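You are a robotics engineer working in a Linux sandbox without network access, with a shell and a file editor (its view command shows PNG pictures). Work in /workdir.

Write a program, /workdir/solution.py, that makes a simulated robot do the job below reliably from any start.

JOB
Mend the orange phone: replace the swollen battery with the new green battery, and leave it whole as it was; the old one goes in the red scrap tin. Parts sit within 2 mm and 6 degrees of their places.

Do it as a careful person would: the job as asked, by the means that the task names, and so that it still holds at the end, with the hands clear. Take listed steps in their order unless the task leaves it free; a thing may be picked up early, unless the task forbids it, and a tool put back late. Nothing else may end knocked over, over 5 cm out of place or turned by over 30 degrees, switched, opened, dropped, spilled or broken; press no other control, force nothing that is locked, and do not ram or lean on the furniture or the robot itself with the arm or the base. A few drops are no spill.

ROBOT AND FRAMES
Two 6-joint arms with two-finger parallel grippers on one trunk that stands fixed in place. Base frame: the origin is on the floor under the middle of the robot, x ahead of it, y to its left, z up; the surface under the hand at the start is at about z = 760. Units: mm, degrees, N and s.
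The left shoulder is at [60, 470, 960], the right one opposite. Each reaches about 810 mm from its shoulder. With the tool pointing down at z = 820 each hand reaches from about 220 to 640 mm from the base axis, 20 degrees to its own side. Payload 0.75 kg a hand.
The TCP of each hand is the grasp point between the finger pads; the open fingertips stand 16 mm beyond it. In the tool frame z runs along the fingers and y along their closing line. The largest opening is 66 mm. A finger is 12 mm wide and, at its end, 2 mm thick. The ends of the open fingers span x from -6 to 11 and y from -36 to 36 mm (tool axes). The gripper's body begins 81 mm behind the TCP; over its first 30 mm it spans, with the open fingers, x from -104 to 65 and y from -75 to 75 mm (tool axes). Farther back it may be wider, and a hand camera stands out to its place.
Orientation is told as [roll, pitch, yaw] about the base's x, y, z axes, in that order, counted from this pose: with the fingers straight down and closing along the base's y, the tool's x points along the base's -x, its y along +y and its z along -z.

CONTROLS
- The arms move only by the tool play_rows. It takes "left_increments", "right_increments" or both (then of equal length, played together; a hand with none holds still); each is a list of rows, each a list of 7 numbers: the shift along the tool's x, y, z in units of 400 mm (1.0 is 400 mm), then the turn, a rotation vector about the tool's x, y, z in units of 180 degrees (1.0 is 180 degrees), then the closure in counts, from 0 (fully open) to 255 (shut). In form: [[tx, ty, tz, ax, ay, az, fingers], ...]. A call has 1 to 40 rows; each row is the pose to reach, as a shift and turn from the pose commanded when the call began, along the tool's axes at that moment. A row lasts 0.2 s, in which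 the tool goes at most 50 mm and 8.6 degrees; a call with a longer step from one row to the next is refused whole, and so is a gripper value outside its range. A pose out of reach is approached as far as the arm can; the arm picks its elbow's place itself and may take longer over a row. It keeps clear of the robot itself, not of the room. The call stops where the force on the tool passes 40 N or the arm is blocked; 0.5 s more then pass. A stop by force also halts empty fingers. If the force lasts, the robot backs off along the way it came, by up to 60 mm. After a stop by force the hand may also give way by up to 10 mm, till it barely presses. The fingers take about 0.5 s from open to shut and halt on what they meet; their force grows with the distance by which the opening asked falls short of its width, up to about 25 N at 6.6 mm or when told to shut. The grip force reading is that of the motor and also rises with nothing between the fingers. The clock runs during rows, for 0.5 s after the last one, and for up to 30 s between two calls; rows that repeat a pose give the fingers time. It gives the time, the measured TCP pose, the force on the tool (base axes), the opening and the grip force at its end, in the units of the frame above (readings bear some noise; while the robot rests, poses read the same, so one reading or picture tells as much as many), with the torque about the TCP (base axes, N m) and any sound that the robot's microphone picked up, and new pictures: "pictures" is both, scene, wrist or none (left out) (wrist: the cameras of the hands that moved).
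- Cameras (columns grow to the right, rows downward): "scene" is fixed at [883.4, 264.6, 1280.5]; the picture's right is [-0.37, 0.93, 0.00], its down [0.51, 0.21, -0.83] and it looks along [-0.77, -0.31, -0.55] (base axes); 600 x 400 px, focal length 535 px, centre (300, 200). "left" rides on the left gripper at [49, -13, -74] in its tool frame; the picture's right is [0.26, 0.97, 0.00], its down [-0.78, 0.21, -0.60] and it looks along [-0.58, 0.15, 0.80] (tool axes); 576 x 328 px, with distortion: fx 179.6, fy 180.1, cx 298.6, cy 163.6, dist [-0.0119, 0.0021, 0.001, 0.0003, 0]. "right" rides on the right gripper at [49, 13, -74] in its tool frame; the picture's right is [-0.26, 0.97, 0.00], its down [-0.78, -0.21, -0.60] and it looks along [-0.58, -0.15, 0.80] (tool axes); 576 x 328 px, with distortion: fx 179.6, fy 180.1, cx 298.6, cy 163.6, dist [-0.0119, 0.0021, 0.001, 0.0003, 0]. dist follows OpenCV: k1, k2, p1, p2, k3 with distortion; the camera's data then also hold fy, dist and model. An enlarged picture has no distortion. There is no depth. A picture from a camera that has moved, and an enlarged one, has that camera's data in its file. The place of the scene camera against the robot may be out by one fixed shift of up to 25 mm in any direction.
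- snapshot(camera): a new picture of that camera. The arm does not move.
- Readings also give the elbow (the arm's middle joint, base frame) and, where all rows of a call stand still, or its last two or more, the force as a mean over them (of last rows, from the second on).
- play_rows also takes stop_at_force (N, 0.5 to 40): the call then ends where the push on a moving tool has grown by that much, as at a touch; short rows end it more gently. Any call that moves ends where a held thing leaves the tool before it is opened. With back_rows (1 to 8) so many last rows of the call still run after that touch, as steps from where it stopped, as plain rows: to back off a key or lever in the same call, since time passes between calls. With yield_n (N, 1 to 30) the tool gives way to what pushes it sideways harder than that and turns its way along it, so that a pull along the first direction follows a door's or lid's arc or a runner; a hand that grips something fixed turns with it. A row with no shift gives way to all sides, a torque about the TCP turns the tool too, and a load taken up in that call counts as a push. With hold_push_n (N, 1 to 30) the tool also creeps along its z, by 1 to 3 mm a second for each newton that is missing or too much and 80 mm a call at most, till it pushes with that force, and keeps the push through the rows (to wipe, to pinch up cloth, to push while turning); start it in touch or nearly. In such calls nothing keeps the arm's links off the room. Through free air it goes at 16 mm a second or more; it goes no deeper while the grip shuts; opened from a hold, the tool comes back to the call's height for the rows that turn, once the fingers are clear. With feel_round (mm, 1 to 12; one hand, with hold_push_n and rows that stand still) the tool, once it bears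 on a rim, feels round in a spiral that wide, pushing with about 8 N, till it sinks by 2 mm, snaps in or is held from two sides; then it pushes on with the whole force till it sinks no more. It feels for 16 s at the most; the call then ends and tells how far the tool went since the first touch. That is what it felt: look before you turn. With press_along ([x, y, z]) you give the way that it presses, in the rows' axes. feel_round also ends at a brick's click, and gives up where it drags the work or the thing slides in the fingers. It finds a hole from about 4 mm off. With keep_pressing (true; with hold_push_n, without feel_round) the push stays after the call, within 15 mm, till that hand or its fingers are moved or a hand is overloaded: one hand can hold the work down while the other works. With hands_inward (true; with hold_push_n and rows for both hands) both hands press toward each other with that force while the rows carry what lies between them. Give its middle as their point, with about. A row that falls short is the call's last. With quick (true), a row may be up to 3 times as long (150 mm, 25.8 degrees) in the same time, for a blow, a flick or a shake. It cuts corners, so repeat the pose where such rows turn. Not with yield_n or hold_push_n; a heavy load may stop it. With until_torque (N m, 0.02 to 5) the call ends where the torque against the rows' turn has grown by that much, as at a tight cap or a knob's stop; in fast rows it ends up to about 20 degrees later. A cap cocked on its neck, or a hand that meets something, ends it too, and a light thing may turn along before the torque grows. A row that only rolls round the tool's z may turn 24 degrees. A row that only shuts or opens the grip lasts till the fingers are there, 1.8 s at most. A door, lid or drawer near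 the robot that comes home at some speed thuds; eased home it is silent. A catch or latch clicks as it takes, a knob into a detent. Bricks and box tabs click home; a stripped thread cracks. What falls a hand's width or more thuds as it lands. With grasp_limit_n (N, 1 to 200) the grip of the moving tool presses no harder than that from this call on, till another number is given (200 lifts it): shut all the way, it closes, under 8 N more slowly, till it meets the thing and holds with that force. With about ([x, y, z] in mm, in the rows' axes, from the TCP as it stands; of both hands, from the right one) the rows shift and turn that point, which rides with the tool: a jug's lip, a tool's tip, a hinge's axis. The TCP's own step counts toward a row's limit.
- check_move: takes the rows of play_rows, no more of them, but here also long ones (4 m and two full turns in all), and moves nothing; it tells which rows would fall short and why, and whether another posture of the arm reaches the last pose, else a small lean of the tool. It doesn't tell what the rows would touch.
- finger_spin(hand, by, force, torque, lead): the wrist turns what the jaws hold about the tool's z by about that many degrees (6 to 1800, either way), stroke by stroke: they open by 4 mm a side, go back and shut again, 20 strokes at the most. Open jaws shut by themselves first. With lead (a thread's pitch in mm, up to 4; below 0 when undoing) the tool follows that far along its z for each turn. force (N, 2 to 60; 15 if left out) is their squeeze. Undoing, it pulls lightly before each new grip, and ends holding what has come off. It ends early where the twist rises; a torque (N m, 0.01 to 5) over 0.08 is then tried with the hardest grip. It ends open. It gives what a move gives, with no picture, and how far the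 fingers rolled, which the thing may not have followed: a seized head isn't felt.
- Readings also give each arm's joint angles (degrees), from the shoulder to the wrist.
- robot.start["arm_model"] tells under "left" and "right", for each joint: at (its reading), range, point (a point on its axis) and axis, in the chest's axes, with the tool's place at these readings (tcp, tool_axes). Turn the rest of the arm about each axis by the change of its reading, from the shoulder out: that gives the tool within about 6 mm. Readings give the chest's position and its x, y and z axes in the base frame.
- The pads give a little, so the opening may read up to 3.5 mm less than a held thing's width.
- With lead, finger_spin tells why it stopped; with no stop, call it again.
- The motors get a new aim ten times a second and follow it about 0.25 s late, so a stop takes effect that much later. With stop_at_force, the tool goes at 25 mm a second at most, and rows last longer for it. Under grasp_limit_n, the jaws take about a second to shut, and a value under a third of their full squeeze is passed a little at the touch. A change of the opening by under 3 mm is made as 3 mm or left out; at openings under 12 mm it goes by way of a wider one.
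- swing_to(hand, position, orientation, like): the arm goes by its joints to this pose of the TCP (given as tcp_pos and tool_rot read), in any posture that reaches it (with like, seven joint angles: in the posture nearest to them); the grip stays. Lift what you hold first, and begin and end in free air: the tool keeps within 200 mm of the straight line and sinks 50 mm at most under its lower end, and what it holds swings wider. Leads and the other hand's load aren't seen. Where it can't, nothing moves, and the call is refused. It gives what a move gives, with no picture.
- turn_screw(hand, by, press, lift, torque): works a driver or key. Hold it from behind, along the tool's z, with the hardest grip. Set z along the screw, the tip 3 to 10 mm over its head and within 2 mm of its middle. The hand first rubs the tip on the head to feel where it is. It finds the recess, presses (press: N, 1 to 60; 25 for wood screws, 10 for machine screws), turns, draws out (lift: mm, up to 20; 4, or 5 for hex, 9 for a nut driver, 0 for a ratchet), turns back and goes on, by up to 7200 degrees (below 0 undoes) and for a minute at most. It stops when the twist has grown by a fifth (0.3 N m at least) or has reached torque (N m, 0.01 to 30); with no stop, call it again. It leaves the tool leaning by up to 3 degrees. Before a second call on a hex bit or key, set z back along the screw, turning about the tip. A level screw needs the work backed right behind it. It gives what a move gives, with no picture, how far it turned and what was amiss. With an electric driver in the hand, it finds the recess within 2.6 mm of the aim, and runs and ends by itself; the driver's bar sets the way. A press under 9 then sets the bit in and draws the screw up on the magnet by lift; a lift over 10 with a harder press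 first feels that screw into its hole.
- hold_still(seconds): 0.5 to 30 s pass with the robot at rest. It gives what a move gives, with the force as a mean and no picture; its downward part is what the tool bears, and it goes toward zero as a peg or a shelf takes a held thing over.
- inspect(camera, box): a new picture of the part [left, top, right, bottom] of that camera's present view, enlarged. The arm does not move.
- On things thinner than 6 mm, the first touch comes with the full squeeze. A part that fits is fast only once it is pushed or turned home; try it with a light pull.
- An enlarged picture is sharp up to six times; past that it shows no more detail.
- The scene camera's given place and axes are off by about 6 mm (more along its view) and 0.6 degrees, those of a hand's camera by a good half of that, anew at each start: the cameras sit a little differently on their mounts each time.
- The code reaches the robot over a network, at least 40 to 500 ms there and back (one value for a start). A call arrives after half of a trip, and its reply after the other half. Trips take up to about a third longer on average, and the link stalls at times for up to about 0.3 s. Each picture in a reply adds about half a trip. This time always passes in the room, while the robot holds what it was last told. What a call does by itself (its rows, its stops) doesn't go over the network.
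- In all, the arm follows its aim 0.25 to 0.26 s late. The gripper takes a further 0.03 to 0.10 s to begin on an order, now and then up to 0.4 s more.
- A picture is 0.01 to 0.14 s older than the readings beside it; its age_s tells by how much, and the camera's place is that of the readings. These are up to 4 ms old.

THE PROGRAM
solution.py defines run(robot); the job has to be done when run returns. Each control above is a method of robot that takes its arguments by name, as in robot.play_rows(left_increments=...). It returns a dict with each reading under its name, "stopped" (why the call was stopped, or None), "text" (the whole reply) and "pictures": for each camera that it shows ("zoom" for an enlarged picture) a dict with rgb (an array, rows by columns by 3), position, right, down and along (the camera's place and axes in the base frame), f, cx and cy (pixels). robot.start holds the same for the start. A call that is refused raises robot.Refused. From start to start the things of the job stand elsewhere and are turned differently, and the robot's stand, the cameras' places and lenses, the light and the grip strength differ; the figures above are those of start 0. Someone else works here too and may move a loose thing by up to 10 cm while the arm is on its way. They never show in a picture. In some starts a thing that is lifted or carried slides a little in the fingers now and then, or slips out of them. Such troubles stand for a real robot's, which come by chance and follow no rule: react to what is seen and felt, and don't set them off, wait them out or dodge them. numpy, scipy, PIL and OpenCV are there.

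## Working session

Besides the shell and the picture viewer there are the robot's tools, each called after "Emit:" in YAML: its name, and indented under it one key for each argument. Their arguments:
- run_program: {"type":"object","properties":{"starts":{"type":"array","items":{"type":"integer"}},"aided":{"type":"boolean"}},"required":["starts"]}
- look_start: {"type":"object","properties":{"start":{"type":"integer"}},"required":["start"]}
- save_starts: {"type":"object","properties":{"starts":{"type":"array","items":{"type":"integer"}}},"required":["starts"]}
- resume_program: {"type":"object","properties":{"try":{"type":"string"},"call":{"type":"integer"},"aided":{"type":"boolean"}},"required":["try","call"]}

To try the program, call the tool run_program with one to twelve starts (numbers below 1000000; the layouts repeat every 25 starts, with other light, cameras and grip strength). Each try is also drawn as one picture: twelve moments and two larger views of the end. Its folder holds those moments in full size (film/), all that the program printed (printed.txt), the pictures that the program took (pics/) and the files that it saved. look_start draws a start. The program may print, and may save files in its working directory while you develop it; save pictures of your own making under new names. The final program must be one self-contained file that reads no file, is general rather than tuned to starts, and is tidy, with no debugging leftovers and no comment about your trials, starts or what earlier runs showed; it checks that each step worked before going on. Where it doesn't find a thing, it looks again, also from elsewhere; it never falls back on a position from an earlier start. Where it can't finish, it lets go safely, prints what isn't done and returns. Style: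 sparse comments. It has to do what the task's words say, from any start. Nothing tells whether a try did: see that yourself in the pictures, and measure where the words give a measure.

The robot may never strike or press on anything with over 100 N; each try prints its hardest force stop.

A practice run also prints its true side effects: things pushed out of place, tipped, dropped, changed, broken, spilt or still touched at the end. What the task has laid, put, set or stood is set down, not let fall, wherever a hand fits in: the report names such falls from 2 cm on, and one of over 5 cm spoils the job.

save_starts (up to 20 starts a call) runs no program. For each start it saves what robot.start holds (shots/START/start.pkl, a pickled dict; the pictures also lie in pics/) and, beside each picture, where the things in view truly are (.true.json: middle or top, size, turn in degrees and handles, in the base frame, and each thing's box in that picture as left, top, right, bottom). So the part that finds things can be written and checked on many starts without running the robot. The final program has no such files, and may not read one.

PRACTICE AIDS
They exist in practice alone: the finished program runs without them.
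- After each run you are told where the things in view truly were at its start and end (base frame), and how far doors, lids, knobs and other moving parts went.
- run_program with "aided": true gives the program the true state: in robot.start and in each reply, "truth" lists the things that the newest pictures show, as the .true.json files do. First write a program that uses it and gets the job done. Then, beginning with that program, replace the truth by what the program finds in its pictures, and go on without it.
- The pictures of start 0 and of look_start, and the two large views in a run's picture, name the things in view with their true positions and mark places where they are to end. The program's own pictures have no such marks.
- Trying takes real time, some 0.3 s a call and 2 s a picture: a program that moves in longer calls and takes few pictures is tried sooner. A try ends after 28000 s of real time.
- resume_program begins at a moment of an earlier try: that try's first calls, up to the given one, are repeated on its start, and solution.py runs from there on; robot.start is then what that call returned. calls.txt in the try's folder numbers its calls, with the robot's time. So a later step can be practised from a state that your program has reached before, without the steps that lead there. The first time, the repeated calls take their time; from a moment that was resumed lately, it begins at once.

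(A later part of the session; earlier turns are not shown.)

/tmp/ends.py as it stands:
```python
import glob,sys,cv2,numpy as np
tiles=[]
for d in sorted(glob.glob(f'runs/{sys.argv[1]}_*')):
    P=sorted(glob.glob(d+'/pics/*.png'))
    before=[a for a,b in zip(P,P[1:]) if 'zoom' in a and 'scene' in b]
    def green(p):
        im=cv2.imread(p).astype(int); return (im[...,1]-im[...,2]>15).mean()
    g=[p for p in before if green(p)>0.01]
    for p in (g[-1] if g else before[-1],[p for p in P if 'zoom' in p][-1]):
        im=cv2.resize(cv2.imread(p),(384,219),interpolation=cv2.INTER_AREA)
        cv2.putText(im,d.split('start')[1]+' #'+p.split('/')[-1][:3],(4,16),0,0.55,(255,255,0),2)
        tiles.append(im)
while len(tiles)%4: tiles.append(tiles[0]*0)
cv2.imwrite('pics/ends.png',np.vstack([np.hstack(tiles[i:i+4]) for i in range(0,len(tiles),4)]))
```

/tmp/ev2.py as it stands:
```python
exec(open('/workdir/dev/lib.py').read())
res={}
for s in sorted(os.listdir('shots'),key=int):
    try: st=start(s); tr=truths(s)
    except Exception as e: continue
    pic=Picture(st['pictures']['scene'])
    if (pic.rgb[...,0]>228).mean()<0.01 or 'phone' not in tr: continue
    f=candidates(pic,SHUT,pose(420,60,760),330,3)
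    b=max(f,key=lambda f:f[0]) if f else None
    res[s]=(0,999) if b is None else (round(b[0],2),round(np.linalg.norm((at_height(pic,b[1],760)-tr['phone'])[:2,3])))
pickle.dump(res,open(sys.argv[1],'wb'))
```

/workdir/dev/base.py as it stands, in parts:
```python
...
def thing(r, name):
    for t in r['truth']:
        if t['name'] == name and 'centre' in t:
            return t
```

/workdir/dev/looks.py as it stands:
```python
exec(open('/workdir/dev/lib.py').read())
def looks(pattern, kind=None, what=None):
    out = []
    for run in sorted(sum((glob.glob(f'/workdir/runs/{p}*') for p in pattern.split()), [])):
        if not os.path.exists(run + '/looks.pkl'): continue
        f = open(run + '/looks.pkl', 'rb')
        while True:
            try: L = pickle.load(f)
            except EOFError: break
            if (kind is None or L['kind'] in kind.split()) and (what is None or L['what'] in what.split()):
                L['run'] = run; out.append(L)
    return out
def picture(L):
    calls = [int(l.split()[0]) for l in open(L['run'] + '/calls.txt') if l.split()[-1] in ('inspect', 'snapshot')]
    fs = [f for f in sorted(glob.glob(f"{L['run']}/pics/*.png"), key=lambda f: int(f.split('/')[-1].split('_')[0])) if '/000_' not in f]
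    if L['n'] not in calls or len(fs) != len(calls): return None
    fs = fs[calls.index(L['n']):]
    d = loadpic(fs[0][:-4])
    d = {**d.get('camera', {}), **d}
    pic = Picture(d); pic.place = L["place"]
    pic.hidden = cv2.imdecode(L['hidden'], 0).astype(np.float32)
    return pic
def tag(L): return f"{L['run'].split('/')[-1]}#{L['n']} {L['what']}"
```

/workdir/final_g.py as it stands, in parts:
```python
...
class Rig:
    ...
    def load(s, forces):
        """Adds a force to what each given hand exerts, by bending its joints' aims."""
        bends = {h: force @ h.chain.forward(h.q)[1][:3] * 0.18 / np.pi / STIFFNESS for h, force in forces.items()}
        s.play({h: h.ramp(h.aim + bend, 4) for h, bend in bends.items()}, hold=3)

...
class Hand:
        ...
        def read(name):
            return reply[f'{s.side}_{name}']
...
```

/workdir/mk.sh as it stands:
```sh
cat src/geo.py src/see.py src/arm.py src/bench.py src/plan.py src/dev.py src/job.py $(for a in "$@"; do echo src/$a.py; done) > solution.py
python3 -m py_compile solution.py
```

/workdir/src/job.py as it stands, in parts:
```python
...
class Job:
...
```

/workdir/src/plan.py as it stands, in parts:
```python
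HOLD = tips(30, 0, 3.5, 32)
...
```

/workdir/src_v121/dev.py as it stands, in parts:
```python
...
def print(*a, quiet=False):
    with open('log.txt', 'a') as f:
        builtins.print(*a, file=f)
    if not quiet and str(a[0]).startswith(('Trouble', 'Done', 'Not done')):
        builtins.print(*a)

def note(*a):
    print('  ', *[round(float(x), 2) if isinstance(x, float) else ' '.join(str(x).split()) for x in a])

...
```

Emit:
run_program:
  starts: [2000,1109,3037,2010,1040,3083,1015,1090,3010,1099,3015,3046]

```text
start 2000: the program ran to its end; ended at 400 s after 299 calls; force stops 0; side effects: none; picture: runs/128_start2000/film.png
truly, at the start (base frame, mm): orange phone middle [422.0, 54.0, 767.0], turned -109.0 degrees; new green battery middle [419.0, -75.0, 779.0], turned -59.0 degrees; orange battery door middle [408.0, 59.0, 772.0], turned -109.0 degrees; red scrap tin top [437.0, 191.0, 764.0], turned -97.0 degrees; battery rest middle [419.0, -75.0, 768.0], turned -59.0 degrees; red scrap tin middle [437.0, 191.0, 771.0], turned -97.0 degrees; star screwdriver middle [612.0, -102.0, 765.0], turned 1.0 degrees; cross-head screwdriver middle [612.0, -130.0, 765.0], turned -2.0 degrees; flat screwdriver middle [612.0, -74.0, 765.0], turned 4.0 degrees; plastic pry tool middle [610.0, -35.0, 762.0], turned 2.0 degrees; cleaning brush middle [620.0, -195.0, 768.0], turned 0.0 degrees; scrap tray middle [610.0, 210.0, 775.0], turned -87.0 degrees; scrap circuit board middle [613.0, 155.0, 765.0], turned -87.0 degrees; scrap circuit board middle [610.0, 211.0, 765.0], turned -87.0 degrees; scrap circuit board middle [607.0, 267.0, 765.0], turned -87.0 degrees; small steel dish middle [650.0, -275.0, 774.0], turned -90.0 degrees
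truly, at the end (base frame, mm): orange phone middle [424.0, 53.0, 767.0], turned -109.0 degrees; orange battery door middle [410.0, 58.0, 772.0], turned -109.0 degrees; swollen battery middle [436.0, 189.0, 767.0], turned 113.0 degrees; red scrap tin top [437.0, 191.0, 764.0], turned -97.0 degrees; red scrap tin middle [437.0, 191.0, 771.0], turned -97.0 degrees; battery rest middle [419.0, -75.0, 768.0], turned -59.0 degrees; scrap circuit board middle [607.0, 267.0, 765.0], turned -87.0 degrees; scrap tray middle [610.0, 210.0, 775.0], turned -87.0 degrees; scrap circuit board middle [610.0, 211.0, 765.0], turned -87.0 degrees; cleaning brush middle [620.0, -195.0, 768.0], turned 0.0 degrees; cross-head screwdriver middle [612.0, -130.0, 765.0], turned -2.0 degrees; scrap circuit board middle [613.0, 155.0, 765.0], turned -87.0 degrees; black test lead plug middle [595.0, -474.0, 797.0], turned -90.0 degrees; star screwdriver middle [612.0, -102.0, 765.0], turned 1.0 degrees; small steel dish middle [650.0, -275.0, 774.0], turned -90.0 degrees; red test lead plug middle [595.0, -506.0, 797.0], turned -90.0 degrees
truly, parts that move: kitchen scale tare button slides from 0 (shut) to 2 (open) mm: -0 at the start, -0 to -0 on the way, -0 at the end
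Done.

start 1109: the program ran to its end; ended at 503 s after 404 calls; force stops 0; side effects: none; picture: runs/128_start1109/film.png
truly, at the start (base frame, mm): orange phone middle [381.0, 163.0, 767.0], turned -66.0 degrees; new green battery middle [343.0, 48.0, 779.0], turned -62.0 degrees; orange battery door middle [367.0, 157.0, 772.0], turned -66.0 degrees; red scrap tin top [400.0, 299.0, 764.0], turned -75.0 degrees; red scrap tin middle [400.0, 299.0, 771.0], turned -75.0 degrees; battery rest middle [343.0, 48.0, 768.0], turned -62.0 degrees; scrap circuit board middle [557.0, 317.0, 765.0], turned -87.0 degrees; scrap tray middle [560.0, 260.0, 775.0], turned -87.0 degrees; scrap circuit board middle [560.0, 261.0, 765.0], turned -87.0 degrees; flat screwdriver middle [562.0, -24.0, 765.0], turned 4.0 degrees; star screwdriver middle [562.0, -52.0, 765.0], turned 1.0 degrees; cross-head screwdriver middle [562.0, -80.0, 765.0], turned -2.0 degrees; plastic pry tool middle [560.0, 15.0, 762.0], turned 2.0 degrees; scrap circuit board middle [563.0, 205.0, 765.0], turned -87.0 degrees; cleaning brush middle [570.0, -145.0, 768.0], turned 0.0 degrees; small steel dish middle [600.0, -225.0, 774.0], turned -90.0 degrees
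truly, at the end (base frame, mm): orange phone middle [382.0, 162.0, 767.0], turned -66.0 degrees; orange battery door middle [368.0, 156.0, 772.0], turned -65.0 degrees; swollen battery middle [403.0, 301.0, 767.0], turned -15.0 degrees; red scrap tin top [400.0, 299.0, 764.0], turned -75.0 degrees; red scrap tin middle [400.0, 299.0, 771.0], turned -75.0 degrees; battery rest middle [343.0, 48.0, 768.0], turned -62.0 degrees; scrap circuit board middle [557.0, 317.0, 765.0], turned -87.0 degrees; scrap tray middle [560.0, 260.0, 775.0], turned -87.0 degrees; scrap circuit board middle [560.0, 261.0, 765.0], turned -87.0 degrees; black test lead plug middle [545.0, -424.0, 797.0], turned -90.0 degrees; scrap circuit board middle [563.0, 205.0, 765.0], turned -87.0 degrees; red test lead plug middle [545.0, -456.0, 797.0], turned -90.0 degrees; cleaning brush middle [570.0, -145.0, 768.0], turned 0.0 degrees; small steel dish middle [600.0, -225.0, 774.0], turned -90.0 degrees; black test lead middle [610.0, -332.0, 765.0]; cross-head screwdriver middle [562.0, -80.0, 765.0], turned -2.0 degrees
truly, parts that move: kitchen scale tare button slides from 0 (shut) to 2 (open) mm: -0 at the start, -0 to -0 on the way, -0 at the end; multimeter dial turns from 0 (shut) to 100 (open) degrees: 0 at the start, 0 to 0 on the way, 0 at the end
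Trouble: stopped in row 6 (left hand): the held thing left the tool; the commanded pose is now the measured one
Trouble: stopped in row 15 (left hand): the held thing left the tool; the commanded pose is now the measured one
Trouble: the fingers do not get to the door
Done.

start 3037: the program ran to its end; ended at 363 s after 288 calls; force stops 0; side effects: none; picture: runs/128_start3037/film.png
truly, at the start (base frame, mm): orange phone middle [419.0, 59.0, 767.0], turned -68.0 degrees; new green battery middle [393.0, -43.0, 779.0], turned -67.0 degrees; orange battery door middle [405.0, 54.0, 772.0], turned -68.0 degrees; red scrap tin top [411.0, 189.0, 764.0], turned 164.0 degrees; red scrap tin middle [411.0, 189.0, 771.0], turned 164.0 degrees; battery rest middle [393.0, -43.0, 768.0], turned -67.0 degrees; scrap tray middle [610.0, 210.0, 775.0], turned -87.0 degrees; star screwdriver middle [612.0, -102.0, 765.0], turned 1.0 degrees; scrap circuit board middle [610.0, 211.0, 765.0], turned -87.0 degrees; cross-head screwdriver middle [612.0, -130.0, 765.0], turned -2.0 degrees; flat screwdriver middle [612.0, -74.0, 765.0], turned 4.0 degrees; scrap circuit board middle [607.0, 267.0, 765.0], turned -87.0 degrees; scrap circuit board middle [613.0, 155.0, 765.0], turned -87.0 degrees; plastic pry tool middle [610.0, -35.0, 762.0], turned 2.0 degrees; cleaning brush middle [620.0, -195.0, 768.0], turned 0.0 degrees; small steel dish middle [650.0, -275.0, 774.0], turned -90.0 degrees
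truly, at the end (base frame, mm): orange phone middle [419.0, 57.0, 767.0], turned -69.0 degrees; orange battery door middle [405.0, 52.0, 772.0], turned -68.0 degrees; swollen battery middle [411.0, 188.0, 767.0], turned 104.0 degrees; red scrap tin top [411.0, 189.0, 764.0], turned 164.0 degrees; red scrap tin middle [411.0, 189.0, 771.0], turned 164.0 degrees; battery rest middle [393.0, -43.0, 768.0], turned -67.0 degrees; cross-head screwdriver middle [612.0, -130.0, 765.0], turned -2.0 degrees; cleaning brush middle [620.0, -195.0, 768.0], turned 0.0 degrees; scrap circuit board middle [607.0, 267.0, 765.0], turned -87.0 degrees; star screwdriver middle [612.0, -102.0, 765.0], turned 1.0 degrees; scrap tray middle [610.0, 210.0, 775.0], turned -87.0 degrees; scrap circuit board middle [610.0, 211.0, 765.0], turned -87.0 degrees; flat screwdriver middle [612.0, -74.0, 765.0], turned 4.0 degrees; scrap circuit board middle [613.0, 155.0, 765.0], turned -87.0 degrees; small steel dish middle [650.0, -275.0, 774.0], turned -90.0 degrees; plastic pry tool middle [610.0, -35.0, 762.0], turned 2.0 degrees
truly, parts that move: kitchen scale tare button slides from 0 (shut) to 2 (open) mm: -0 at the start, -0 to -0 on the way, -0 at the end
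Done.

start 2010: the program ran to its end; ended at 427 s after 288 calls; force stops 0; side effects: none; picture: runs/128_start2010/film.png
truly, at the start (base frame, mm): orange phone middle [422.0, 70.0, 767.0], turned -136.0 degrees; new green battery middle [393.0, -68.0, 779.0], turned -70.0 degrees; orange battery door middle [411.0, 81.0, 772.0], turned -136.0 degrees; red scrap tin top [433.0, 219.0, 764.0], turned -81.0 degrees; battery rest middle [393.0, -68.0, 768.0], turned -70.0 degrees; red scrap tin middle [433.0, 219.0, 771.0], turned -81.0 degrees; star screwdriver middle [612.0, -102.0, 765.0], turned 1.0 degrees; flat screwdriver middle [612.0, -74.0, 765.0], turned 4.0 degrees; cross-head screwdriver middle [612.0, -130.0, 765.0], turned -2.0 degrees; plastic pry tool middle [610.0, -35.0, 762.0], turned 2.0 degrees; scrap tray middle [610.0, 210.0, 775.0], turned -87.0 degrees; scrap circuit board middle [610.0, 211.0, 765.0], turned -87.0 degrees; cleaning brush middle [620.0, -195.0, 768.0], turned 0.0 degrees; scrap circuit board middle [607.0, 267.0, 765.0], turned -87.0 degrees; scrap circuit board middle [613.0, 155.0, 765.0], turned -87.0 degrees; small steel dish middle [650.0, -275.0, 774.0], turned -90.0 degrees
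truly, at the end (base frame, mm): orange phone middle [421.0, 67.0, 767.0], turned -137.0 degrees; orange battery door middle [411.0, 78.0, 771.0], turned -136.0 degrees; swollen battery middle [437.0, 219.0, 767.0], turned 100.0 degrees; red scrap tin top [433.0, 219.0, 764.0], turned -81.0 degrees; red scrap tin middle [433.0, 219.0, 771.0], turned -81.0 degrees; battery rest middle [393.0, -68.0, 768.0], turned -70.0 degrees; scrap tray middle [610.0, 210.0, 775.0], turned -87.0 degrees; scrap circuit board middle [610.0, 211.0, 765.0], turned -87.0 degrees; scrap circuit board middle [607.0, 267.0, 765.0], turned -87.0 degrees; scrap circuit board middle [613.0, 155.0, 765.0], turned -87.0 degrees; cleaning brush middle [620.0, -195.0, 768.0], turned 0.0 degrees; cross-head screwdriver middle [612.0, -130.0, 765.0], turned -2.0 degrees; black test lead plug middle [595.0, -474.0, 797.0], turned -90.0 degrees; star screwdriver middle [612.0, -102.0, 765.0], turned 1.0 degrees; small steel dish middle [650.0, -275.0, 774.0], turned -90.0 degrees; flat screwdriver middle [612.0, -74.0, 765.0], turned 4.0 degrees
truly, parts that move: kitchen scale tare button slides from 0 (shut) to 2 (open) mm: -0 at the start, -0 to -0 on the way, -0 at the end; multimeter dial turns from 0 (shut) to 100 (open) degrees: 0 at the start, 0 to 0 on the way, 0 at the end
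Done.

start 1040: the program ran to its end; ended at 354 s after 294 calls; force stops 0; side effects: none; picture: runs/128_start1040/film.png
truly, at the start (base frame, mm): orange phone middle [348.0, 165.0, 767.0], turned -75.0 degrees; new green battery middle [305.0, 15.0, 779.0], turned -112.0 degrees; orange battery door middle [334.0, 161.0, 772.0], turned -75.0 degrees; red scrap tin top [388.0, 311.0, 764.0], turned -89.0 degrees; battery rest middle [305.0, 15.0, 768.0], turned -112.0 degrees; red scrap tin middle [388.0, 311.0, 771.0], turned -89.0 degrees; scrap circuit board middle [557.0, 317.0, 765.0], turned -87.0 degrees; scrap tray middle [560.0, 260.0, 775.0], turned -87.0 degrees; scrap circuit board middle [560.0, 261.0, 765.0], turned -87.0 degrees; flat screwdriver middle [562.0, -24.0, 765.0], turned 4.0 degrees; star screwdriver middle [562.0, -52.0, 765.0], turned 1.0 degrees; cross-head screwdriver middle [562.0, -80.0, 765.0], turned -2.0 degrees; plastic pry tool middle [560.0, 15.0, 762.0], turned 2.0 degrees; scrap circuit board middle [563.0, 205.0, 765.0], turned -87.0 degrees; cleaning brush middle [570.0, -145.0, 768.0], turned 0.0 degrees; small steel dish middle [600.0, -225.0, 774.0], turned -90.0 degrees
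truly, at the end (base frame, mm): orange phone middle [348.0, 165.0, 767.0], turned -74.0 degrees; orange battery door middle [334.0, 161.0, 772.0], turned -75.0 degrees; swollen battery middle [394.0, 311.0, 767.0], turned 91.0 degrees; red scrap tin top [388.0, 311.0, 764.0], turned -89.0 degrees; red scrap tin middle [388.0, 311.0, 771.0], turned -89.0 degrees; scrap circuit board middle [557.0, 317.0, 765.0], turned -87.0 degrees; scrap tray middle [560.0, 260.0, 775.0], turned -87.0 degrees; scrap circuit board middle [560.0, 261.0, 765.0], turned -87.0 degrees; black test lead plug middle [545.0, -424.0, 797.0], turned -90.0 degrees; scrap circuit board middle [563.0, 205.0, 765.0], turned -87.0 degrees; battery rest middle [305.0, 15.0, 768.0], turned -112.0 degrees; red test lead plug middle [545.0, -456.0, 797.0], turned -90.0 degrees; cleaning brush middle [570.0, -145.0, 768.0], turned 0.0 degrees; small steel dish middle [600.0, -225.0, 774.0], turned -90.0 degrees; black test lead middle [610.0, -332.0, 765.0]; cross-head screwdriver middle [562.0, -80.0, 765.0], turned -2.0 degrees
truly, parts that move: multimeter dial turns from 0 (shut) to 100 (open) degrees: 0 at the start, 0 to 0 on the way, 0 at the end; kitchen scale tare button slides from 0 (shut) to 2 (open) mm: -0 at the start, -0 to -0 on the way, -0 at the end
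Done.

start 3083: the program ran to its end; ended at 436 s after 345 calls; force stops 0; side effects: none; picture: runs/128_start3083/film.png
truly, at the start (base frame, mm): orange phone middle [361.0, 53.0, 767.0], turned -81.0 degrees; new green battery middle [440.0, -49.0, 779.0], turned -65.0 degrees; orange battery door middle [346.0, 50.0, 772.0], turned -81.0 degrees; red scrap tin top [385.0, 193.0, 764.0], turned -94.0 degrees; battery rest middle [440.0, -49.0, 768.0], turned -65.0 degrees; red scrap tin middle [385.0, 193.0, 771.0], turned -94.0 degrees; scrap circuit board middle [607.0, 267.0, 765.0], turned -87.0 degrees; scrap tray middle [610.0, 210.0, 775.0], turned -87.0 degrees; scrap circuit board middle [610.0, 211.0, 765.0], turned -87.0 degrees; star screwdriver middle [612.0, -102.0, 765.0], turned 1.0 degrees; flat screwdriver middle [612.0, -74.0, 765.0], turned 4.0 degrees; cross-head screwdriver middle [612.0, -130.0, 765.0], turned -2.0 degrees; plastic pry tool middle [610.0, -35.0, 762.0], turned 2.0 degrees; cleaning brush middle [620.0, -195.0, 768.0], turned 0.0 degrees; small steel dish middle [650.0, -275.0, 774.0], turned -90.0 degrees
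truly, at the end (base frame, mm): orange phone middle [362.0, 49.0, 767.0], turned -82.0 degrees; orange battery door middle [347.0, 47.0, 772.0], turned -82.0 degrees; swollen battery middle [391.0, 193.0, 767.0], turned 87.0 degrees; red scrap tin top [385.0, 193.0, 764.0], turned -94.0 degrees; red scrap tin middle [385.0, 193.0, 771.0], turned -94.0 degrees; battery rest middle [440.0, -49.0, 768.0], turned -65.0 degrees; scrap circuit board middle [607.0, 267.0, 765.0], turned -87.0 degrees; scrap tray middle [610.0, 210.0, 775.0], turned -87.0 degrees; scrap circuit board middle [610.0, 211.0, 765.0], turned -87.0 degrees; cleaning brush middle [620.0, -195.0, 768.0], turned 0.0 degrees; cross-head screwdriver middle [612.0, -130.0, 765.0], turned -2.0 degrees; black test lead plug middle [595.0, -474.0, 797.0], turned -90.0 degrees; scrap circuit board middle [613.0, 155.0, 765.0], turned -87.0 degrees; star screwdriver middle [612.0, -102.0, 765.0], turned 1.0 degrees; small steel dish middle [650.0, -275.0, 774.0], turned -90.0 degrees; flat screwdriver middle [612.0, -74.0, 765.0], turned 4.0 degrees
truly, parts that move: multimeter dial turns from 0 (shut) to 100 (open) degrees: 0 at the start, 0 to 0 on the way, 0 at the end; kitchen scale tare button slides from 0 (shut) to 2 (open) mm: -0 at the start, -0 to -0 on the way, -0 at the end
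Done.

start 1015: the program ran to its end; ended at 369 s after 288 calls; force stops 0; side effects: none; picture: runs/128_start1015/film.png
truly, at the start (base frame, mm): orange phone middle [348.0, 165.0, 767.0], turned -75.0 degrees; new green battery middle [305.0, 15.0, 779.0], turned -112.0 degrees; orange battery door middle [334.0, 161.0, 772.0], turned -75.0 degrees; red scrap tin top [388.0, 311.0, 764.0], turned -89.0 degrees; battery rest middle [305.0, 15.0, 768.0], turned -112.0 degrees; flat screwdriver middle [562.0, -24.0, 765.0], turned 4.0 degrees; star screwdriver middle [562.0, -52.0, 765.0], turned 1.0 degrees; cross-head screwdriver middle [562.0, -80.0, 765.0], turned -2.0 degrees; plastic pry tool middle [560.0, 15.0, 762.0], turned 2.0 degrees; cleaning brush middle [570.0, -145.0, 768.0], turned 0.0 degrees; red scrap tin middle [388.0, 311.0, 771.0], turned -89.0 degrees; scrap circuit board middle [563.0, 205.0, 765.0], turned -87.0 degrees; scrap circuit board middle [557.0, 317.0, 765.0], turned -87.0 degrees; small steel dish middle [600.0, -225.0, 774.0], turned -90.0 degrees; scrap tray middle [560.0, 260.0, 775.0], turned -87.0 degrees; scrap circuit board middle [560.0, 261.0, 765.0], turned -87.0 degrees
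truly, at the end (base frame, mm): orange phone middle [347.0, 170.0, 767.0], turned -75.0 degrees; orange battery door middle [332.0, 166.0, 772.0], turned -75.0 degrees; swollen battery middle [392.0, 311.0, 767.0], turned 92.0 degrees; red scrap tin top [388.0, 311.0, 764.0], turned -89.0 degrees; red scrap tin middle [388.0, 311.0, 771.0], turned -89.0 degrees; scrap circuit board middle [557.0, 317.0, 765.0], turned -87.0 degrees; scrap tray middle [560.0, 260.0, 775.0], turned -87.0 degrees; scrap circuit board middle [560.0, 261.0, 765.0], turned -87.0 degrees; black test lead plug middle [545.0, -424.0, 797.0], turned -90.0 degrees; scrap circuit board middle [563.0, 205.0, 765.0], turned -87.0 degrees; battery rest middle [305.0, 15.0, 768.0], turned -112.0 degrees; red test lead plug middle [545.0, -456.0, 797.0], turned -90.0 degrees; cleaning brush middle [570.0, -145.0, 768.0], turned 0.0 degrees; small steel dish middle [600.0, -225.0, 774.0], turned -90.0 degrees; black test lead middle [610.0, -332.0, 765.0]; cross-head screwdriver middle [562.0, -80.0, 765.0], turned -2.0 degrees
truly, parts that move: kitchen scale tare button slides from 0 (shut) to 2 (open) mm: -0 at the start, -0 to -0 on the way, -0 at the end; multimeter dial turns from 0 (shut) to 100 (open) degrees: 0 at the start, 0 to 0 on the way, 0 at the end
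Done.

start 1090: the program ran to its end; ended at 375 s after 301 calls; force stops 0; side effects: none; picture: runs/128_start1090/film.png
truly, at the start (base frame, mm): orange phone middle [348.0, 165.0, 767.0], turned -75.0 degrees; new green battery middle [305.0, 15.0, 779.0], turned -112.0 degrees; orange battery door middle [334.0, 161.0, 772.0], turned -75.0 degrees; red scrap tin top [388.0, 311.0, 764.0], turned -89.0 degrees; battery rest middle [305.0, 15.0, 768.0], turned -112.0 degrees; flat screwdriver middle [562.0, -24.0, 765.0], turned 4.0 degrees; star screwdriver middle [562.0, -52.0, 765.0], turned 1.0 degrees; plastic pry tool middle [560.0, 15.0, 762.0], turned 2.0 degrees; cross-head screwdriver middle [562.0, -80.0, 765.0], turned -2.0 degrees; red scrap tin middle [388.0, 311.0, 771.0], turned -89.0 degrees; scrap circuit board middle [563.0, 205.0, 765.0], turned -87.0 degrees; cleaning brush middle [570.0, -145.0, 768.0], turned 0.0 degrees; scrap tray middle [560.0, 260.0, 775.0], turned -87.0 degrees; scrap circuit board middle [560.0, 261.0, 765.0], turned -87.0 degrees; scrap circuit board middle [557.0, 317.0, 765.0], turned -87.0 degrees
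truly, at the end (base frame, mm): orange phone middle [348.0, 165.0, 767.0], turned -74.0 degrees; orange battery door middle [334.0, 161.0, 772.0], turned -75.0 degrees; swollen battery middle [392.0, 311.0, 767.0], turned 92.0 degrees; red scrap tin top [388.0, 311.0, 764.0], turned -89.0 degrees; red scrap tin middle [388.0, 311.0, 771.0], turned -89.0 degrees; scrap tray middle [560.0, 260.0, 775.0], turned -87.0 degrees; scrap circuit board middle [557.0, 317.0, 765.0], turned -87.0 degrees; scrap circuit board middle [560.0, 261.0, 765.0], turned -87.0 degrees; scrap circuit board middle [563.0, 205.0, 765.0], turned -87.0 degrees; black test lead plug middle [545.0, -424.0, 797.0], turned -90.0 degrees; red test lead plug middle [545.0, -456.0, 797.0], turned -90.0 degrees; battery rest middle [305.0, 15.0, 768.0], turned -112.0 degrees; cleaning brush middle [570.0, -145.0, 768.0], turned 0.0 degrees; small steel dish middle [600.0, -225.0, 774.0], turned -90.0 degrees; black test lead middle [610.0, -332.0, 765.0]; cross-head screwdriver middle [562.0, -80.0, 765.0], turned -2.0 degrees
truly, parts that move: kitchen scale tare button slides from 0 (shut) to 2 (open) mm: -0 at the start, -0 to -0 on the way, -0 at the end
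Done.

start 3010: the program ran to its end; ended at 454 s after 297 calls; force stops 0; side effects: none; picture: runs/128_start3010/film.png
truly, at the start (base frame, mm): orange phone middle [422.0, 70.0, 767.0], turned -136.0 degrees; new green battery middle [393.0, -68.0, 779.0], turned -70.0 degrees; orange battery door middle [411.0, 81.0, 772.0], turned -136.0 degrees; red scrap tin top [433.0, 219.0, 764.0], turned -81.0 degrees; battery rest middle [393.0, -68.0, 768.0], turned -70.0 degrees; red scrap tin middle [433.0, 219.0, 771.0], turned -81.0 degrees; star screwdriver middle [612.0, -102.0, 765.0], turned 1.0 degrees; flat screwdriver middle [612.0, -74.0, 765.0], turned 4.0 degrees; cross-head screwdriver middle [612.0, -130.0, 765.0], turned -2.0 degrees; plastic pry tool middle [610.0, -35.0, 762.0], turned 2.0 degrees; cleaning brush middle [620.0, -195.0, 768.0], turned 0.0 degrees; scrap circuit board middle [607.0, 267.0, 765.0], turned -87.0 degrees; scrap tray middle [610.0, 210.0, 775.0], turned -87.0 degrees; scrap circuit board middle [610.0, 211.0, 765.0], turned -87.0 degrees; scrap circuit board middle [613.0, 155.0, 765.0], turned -87.0 degrees; small steel dish middle [650.0, -275.0, 774.0], turned -90.0 degrees
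truly, at the end (base frame, mm): orange phone middle [422.0, 72.0, 767.0], turned -137.0 degrees; orange battery door middle [412.0, 83.0, 772.0], turned -137.0 degrees; swollen battery middle [437.0, 219.0, 767.0], turned 100.0 degrees; red scrap tin top [433.0, 219.0, 764.0], turned -81.0 degrees; red scrap tin middle [433.0, 219.0, 771.0], turned -81.0 degrees; battery rest middle [393.0, -68.0, 768.0], turned -70.0 degrees; scrap tray middle [610.0, 210.0, 775.0], turned -87.0 degrees; scrap circuit board middle [607.0, 267.0, 765.0], turned -87.0 degrees; scrap circuit board middle [610.0, 211.0, 765.0], turned -87.0 degrees; scrap circuit board middle [613.0, 155.0, 765.0], turned -87.0 degrees; cleaning brush middle [620.0, -195.0, 768.0], turned 0.0 degrees; cross-head screwdriver middle [612.0, -130.0, 765.0], turned -2.0 degrees; black test lead plug middle [595.0, -474.0, 797.0], turned -90.0 degrees; star screwdriver middle [612.0, -102.0, 765.0], turned 1.0 degrees; small steel dish middle [650.0, -275.0, 774.0], turned -90.0 degrees; flat screwdriver middle [612.0, -74.0, 765.0], turned 4.0 degrees
truly, parts that move: kitchen scale tare button slides from 0 (shut) to 2 (open) mm: -0 at the start, -0 to -0 on the way, -0 at the end; multimeter dial turns from 0 (shut) to 100 (open) degrees: 0 at the start, 0 to 0 on the way, 0 at the end
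Trouble: the door lies elsewhere
Done.

start 1099: the program ran to its end; ended at 494 s after 294 calls; force stops 0; side effects: none; picture: runs/128_start1099/film.png
truly, at the start (base frame, mm): orange phone middle [350.0, -36.0, 767.0], turned -90.0 degrees; new green battery middle [488.0, 155.0, 779.0], turned -86.0 degrees; orange battery door middle [335.0, -36.0, 772.0], turned -90.0 degrees; red scrap tin top [361.0, 151.0, 764.0], turned -170.0 degrees; cleaning brush middle [620.0, -95.0, 768.0], turned 0.0 degrees; cross-head screwdriver middle [612.0, -30.0, 765.0], turned -2.0 degrees; star screwdriver middle [612.0, -2.0, 765.0], turned 1.0 degrees; red scrap tin middle [361.0, 151.0, 771.0], turned -170.0 degrees; flat screwdriver middle [612.0, 26.0, 765.0], turned 4.0 degrees; small steel dish middle [650.0, -175.0, 774.0], turned -90.0 degrees; plastic pry tool middle [610.0, 65.0, 762.0], turned 2.0 degrees; battery rest middle [488.0, 155.0, 768.0], turned -86.0 degrees; black test lead plug middle [595.0, -374.0, 797.0], turned -90.0 degrees; black test lead middle [660.0, -282.0, 765.0]; loudspeaker middle [720.0, -130.0, 762.0], turned -90.0 degrees; red test lead plug middle [595.0, -406.0, 797.0], turned -90.0 degrees
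truly, at the end (base frame, mm): orange phone middle [349.0, -43.0, 767.0], turned -90.0 degrees; new green battery middle [339.0, -43.0, 769.0], turned -90.0 degrees; orange battery door middle [333.0, -43.0, 772.0], turned -90.0 degrees; swollen battery middle [363.0, 150.0, 767.0], turned 100.0 degrees; red scrap tin top [361.0, 151.0, 764.0], turned -170.0 degrees; red scrap tin middle [361.0, 151.0, 771.0], turned -170.0 degrees; battery rest middle [488.0, 155.0, 768.0], turned -86.0 degrees; black test lead plug middle [595.0, -374.0, 797.0], turned -90.0 degrees; red test lead plug middle [595.0, -406.0, 797.0], turned -90.0 degrees; scrap tray middle [610.0, 310.0, 775.0], turned -87.0 degrees; multimeter dial middle [648.0, -390.0, 794.0], turned to 0.0 degrees (shut 0.0, open 100.0); cleaning brush middle [620.0, -95.0, 768.0], turned 0.0 degrees; black test lead middle [660.0, -282.0, 765.0]; multimeter middle [650.0, -390.0, 775.0], turned -90.0 degrees; small steel dish middle [650.0, -175.0, 774.0], turned -90.0 degrees; plastic pry tool middle [610.0, 65.0, 762.0], turned 2.0 degrees
truly, parts that move: multimeter dial turns from 0 (shut) to 100 (open) degrees: 0 at the start, 0 to 0 on the way, 0 at the end; kitchen scale tare button slides from 0 (shut) to 2 (open) mm: -0 at the start, -0 to -0 on the way, -0 at the end
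Done.

start 3015: the program ran to its end; ended at 480 s after 286 calls; force stops 0; side effects: none; picture: runs/128_start3015/film.png
truly, at the start (base frame, mm): orange phone middle [348.0, 165.0, 767.0], turned -75.0 degrees; new green battery middle [305.0, 15.0, 779.0], turned -112.0 degrees; orange battery door middle [334.0, 161.0, 772.0], turned -75.0 degrees; red scrap tin top [388.0, 311.0, 764.0], turned -89.0 degrees; battery rest middle [305.0, 15.0, 768.0], turned -112.0 degrees; flat screwdriver middle [562.0, -24.0, 765.0], turned 4.0 degrees; red scrap tin middle [388.0, 311.0, 771.0], turned -89.0 degrees; star screwdriver middle [562.0, -52.0, 765.0], turned 1.0 degrees; cross-head screwdriver middle [562.0, -80.0, 765.0], turned -2.0 degrees; plastic pry tool middle [560.0, 15.0, 762.0], turned 2.0 degrees; cleaning brush middle [570.0, -145.0, 768.0], turned 0.0 degrees; scrap circuit board middle [557.0, 317.0, 765.0], turned -87.0 degrees; scrap tray middle [560.0, 260.0, 775.0], turned -87.0 degrees; scrap circuit board middle [560.0, 261.0, 765.0], turned -87.0 degrees; small steel dish middle [600.0, -225.0, 774.0], turned -90.0 degrees
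truly, at the end (base frame, mm): orange phone middle [350.0, 165.0, 767.0], turned -75.0 degrees; orange battery door middle [335.0, 162.0, 772.0], turned -75.0 degrees; swollen battery middle [392.0, 312.0, 767.0], turned 91.0 degrees; red scrap tin top [388.0, 311.0, 764.0], turned -89.0 degrees; red scrap tin middle [388.0, 311.0, 771.0], turned -89.0 degrees; scrap circuit board middle [557.0, 317.0, 765.0], turned -87.0 degrees; scrap tray middle [560.0, 260.0, 775.0], turned -87.0 degrees; scrap circuit board middle [560.0, 261.0, 765.0], turned -87.0 degrees; black test lead plug middle [545.0, -424.0, 797.0], turned -90.0 degrees; scrap circuit board middle [563.0, 205.0, 765.0], turned -87.0 degrees; battery rest middle [305.0, 15.0, 768.0], turned -112.0 degrees; red test lead plug middle [545.0, -456.0, 797.0], turned -90.0 degrees; cleaning brush middle [570.0, -145.0, 768.0], turned 0.0 degrees; small steel dish middle [600.0, -225.0, 774.0], turned -90.0 degrees; black test lead middle [610.0, -332.0, 765.0]; cross-head screwdriver middle [562.0, -80.0, 765.0], turned -2.0 degrees
truly, parts that move: multimeter dial turns from 0 (shut) to 100 (open) degrees: 0 at the start, 0 to 0 on the way, 0 at the end; kitchen scale tare button slides from 0 (shut) to 2 (open) mm: -0 at the start, -0 to -0 on the way, -0 at the end
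Done.

start 3046: the program ran to its end; ended at 339 s after 282 calls; force stops 0; side effects: none; picture: runs/128_start3046/film.png
truly, at the start (base frame, mm): orange phone middle [339.0, 81.0, 767.0], turned -77.0 degrees; new green battery middle [319.0, -72.0, 779.0], turned -94.0 degrees; orange battery door middle [324.0, 78.0, 772.0], turned -77.0 degrees; red scrap tin top [461.0, 185.0, 764.0], turned -89.0 degrees; battery rest middle [319.0, -72.0, 768.0], turned -94.0 degrees; star screwdriver middle [612.0, -102.0, 765.0], turned 1.0 degrees; flat screwdriver middle [612.0, -74.0, 765.0], turned 4.0 degrees; cross-head screwdriver middle [612.0, -130.0, 765.0], turned -2.0 degrees; red scrap tin middle [461.0, 185.0, 771.0], turned -89.0 degrees; plastic pry tool middle [610.0, -35.0, 762.0], turned 2.0 degrees; cleaning brush middle [620.0, -195.0, 768.0], turned 0.0 degrees; scrap circuit board middle [607.0, 267.0, 765.0], turned -87.0 degrees; scrap tray middle [610.0, 210.0, 775.0], turned -87.0 degrees; scrap circuit board middle [610.0, 211.0, 765.0], turned -87.0 degrees; small steel dish middle [650.0, -275.0, 774.0], turned -90.0 degrees; scrap circuit board middle [613.0, 155.0, 765.0], turned -87.0 degrees
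truly, at the end (base frame, mm): orange phone middle [337.0, 82.0, 767.0], turned -77.0 degrees; orange battery door middle [322.0, 78.0, 772.0], turned -77.0 degrees; swollen battery middle [463.0, 186.0, 767.0], turned 122.0 degrees; red scrap tin top [462.0, 185.0, 764.0], turned -89.0 degrees; red scrap tin middle [462.0, 185.0, 771.0], turned -89.0 degrees; battery rest middle [319.0, -72.0, 768.0], turned -94.0 degrees; scrap tray middle [610.0, 210.0, 775.0], turned -87.0 degrees; scrap circuit board middle [610.0, 211.0, 765.0], turned -87.0 degrees; scrap circuit board middle [607.0, 267.0, 765.0], turned -87.0 degrees; scrap circuit board middle [613.0, 155.0, 765.0], turned -87.0 degrees; cleaning brush middle [620.0, -195.0, 768.0], turned 0.0 degrees; cross-head screwdriver middle [612.0, -130.0, 765.0], turned -2.0 degrees; black test lead plug middle [595.0, -474.0, 797.0], turned -90.0 degrees; small steel dish middle [650.0, -275.0, 774.0], turned -90.0 degrees; red test lead plug middle [595.0, -506.0, 797.0], turned -90.0 degrees; black test lead middle [660.0, -382.0, 765.0]
Done.
```

```bash
cd /workdir && cp /tmp/see_before.py src/seeb.py; (SRC="geo seeb bench" timeout 500 python3 /tmp/ev2.py /tmp/ra.pkl & SRC="geo see bench" timeout 500 python3 /tmp/ev2.py /tmp/rb.pkl; wait); python3 -c "
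import pickle
a,b=[pickle.load(open(f'/tmp/r{x}.pkl','rb')) for x in 'ab']
print(len(a))
for s in a:
    if abs(a[s][0]-b[s][0])>0.02 or b[s][1]>45 or b[s][0]<1.5: print(s,[float(x) for x in a[s]],[float(x) for x in b[s]])
"; rm src/seeb.py; python3 /tmp/ends.py 128; cat > /tmp/weak.py <<'E'
exec(open('/workdir/dev/looks.py').read())
for L in looks(sys.argv[1]):
    sh=L['share']
    if L['what']=='scene':
        if L['T'] is None: print(tag(L),L['kind'],'none')
    elif L['what']=='wide':
        if not sh or sum(sh[0])<1.3: print(tag(L),L['kind'],sh[:2])
    elif sh<0.72: print(tag(L),L['kind'],sh)
E
python3 /tmp/weak.py 128
```

```text
128_start1040#180 wide OPEN [[0.38, 0.89]]
128_start1090#170 wide OPEN [[0.38, 0.9]]
128_start1109#349 wide OPEN [[0.6, 0.68], [0.56, 0.65]]
128_start3046#239 held DOOR 0.71Traceback (most recent call last):
  File "/tmp/ev2.py", line 1, in <module>
    exec(open('/workdir/dev/lib.py').read())
    ~~~~^^^^^^^^^^^^^^^^^^^^^^^^^^^^^^^^^^^^
  File "<string>", line 4, in <module>
  File "/workdir/src/bench.py", line 3, in <module>
    class Thing:
    ...<57 lines>...
            return s.gap(np.r_[T[:2, 3], BENCH]) < 0
  File "/workdir/src/bench.py", line 11, in Thing
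    def __init__(s, name, kind, back=None, z=BENCH, prints=(), grips=(), spares=(), seat=None, pull=None, squeeze=FIRM):
                                                                                                                  ^^^^
NameError: name 'FIRM' is not defined
Traceback (most recent call last):
  File "/tmp/ev2.py", line 1, in <module>
    exec(open('/workdir/dev/lib.py').read())
    ~~~~^^^^^^^^^^^^^^^^^^^^^^^^^^^^^^^^^^^^
  File "<string>", line 4, in <module>
  File "/workdir/src/bench.py", line 3, in <module>
    class Thing:
  File "/workdir/src/bench.py", line 11, in Thing
    def __init__(s, name, kind, back=None, z=BENCH, prints=(), grips=(), spares=(), seat=None, pull=None, squeeze=FIRM):
                                                                                                                  ^^^^
NameError: name 'FIRM' is not defined
Traceback (most recent call last):
  File "<string>", line 3, in <module>
    a,b=[pickle.load(open(f'/tmp/r{x}.pkl','rb')) for x in 'ab']
                     ~~~~^^^^^^^^^^^^^^^^^^^^^^^
FileNotFoundError: [Errno 2] No such file or directory: '/tmp/ra.pkl'
```

View /workdir/pics/ends.png

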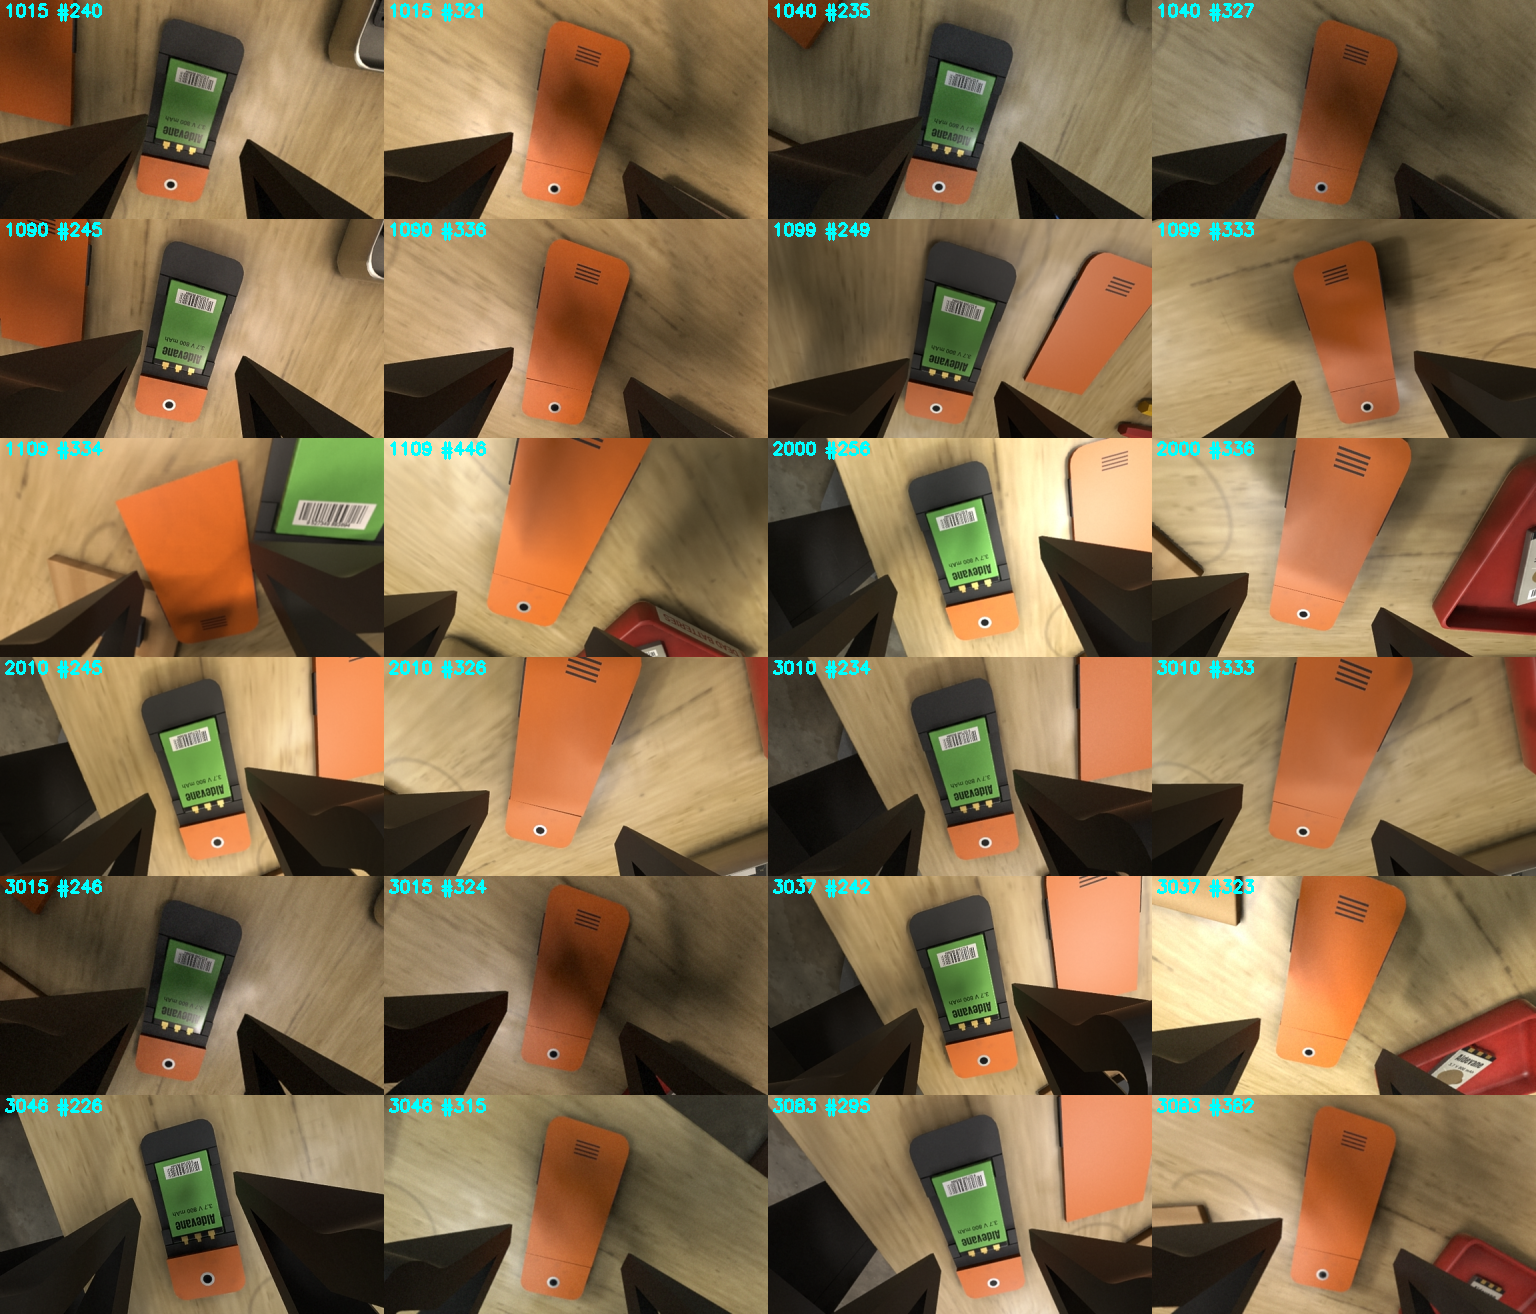

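```bash
cd /workdir && cp /tmp/see_before.py src/seeb.py; (SRC="geo seeb arm bench" timeout 500 python3 /tmp/ev2.py /tmp/ra.pkl & SRC="geo see arm bench" timeout 500 python3 /tmp/ev2.py /tmp/rb.pkl; wait); python3 -c "
import pickle
a,b=[pickle.load(open(f'/tmp/r{x}.pkl','rb')) for x in 'ab']
print(len(a))
for s in a:
    if abs(a[s][0]-b[s][0])>0.02 or b[s][1]>45 or b[s][0]<1.5: print(s,[float(x) for x in a[s]],[float(x) for x in b[s]])
"; rm src/seeb.py
cat > src/x27.py <<'E'

# test: looks fail from the camera places of the first visit, the first hold, the first view of the new battery and the tin
BAD = {}
_seek, _take = Job.seek, Job.take
STATE = ['visit']
def take(s, hand, thing, grip, may_slide=True):
    STATE[0] = 'hold' if grip is HOLD else 'take' + thing.name
    return _take(s, hand, thing, grip, may_slide)
def seek(s, hand, thing, reach, part):
    eye = (hand.T @ hand.mount)[:2, 3]
    key = 'tin' if thing is s.tin else STATE[0]
    if key in ('visit', 'hold', 'takenew battery', 'tin'):
        BAD.setdefault(key, (thing, eye, thing.T))
    if any(t is thing and np.linalg.norm(eye - e) < 35 for t, e, T in BAD.values()):
        note('BLINDED', key, eye)
        return None, 1
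    return _seek(s, hand, thing, reach, part)
Job.seek, Job.take = seek, take
E
sh mk.sh x27
```

```text
56
2000 [1.87, 7.0] [1.85, 7.0]
```

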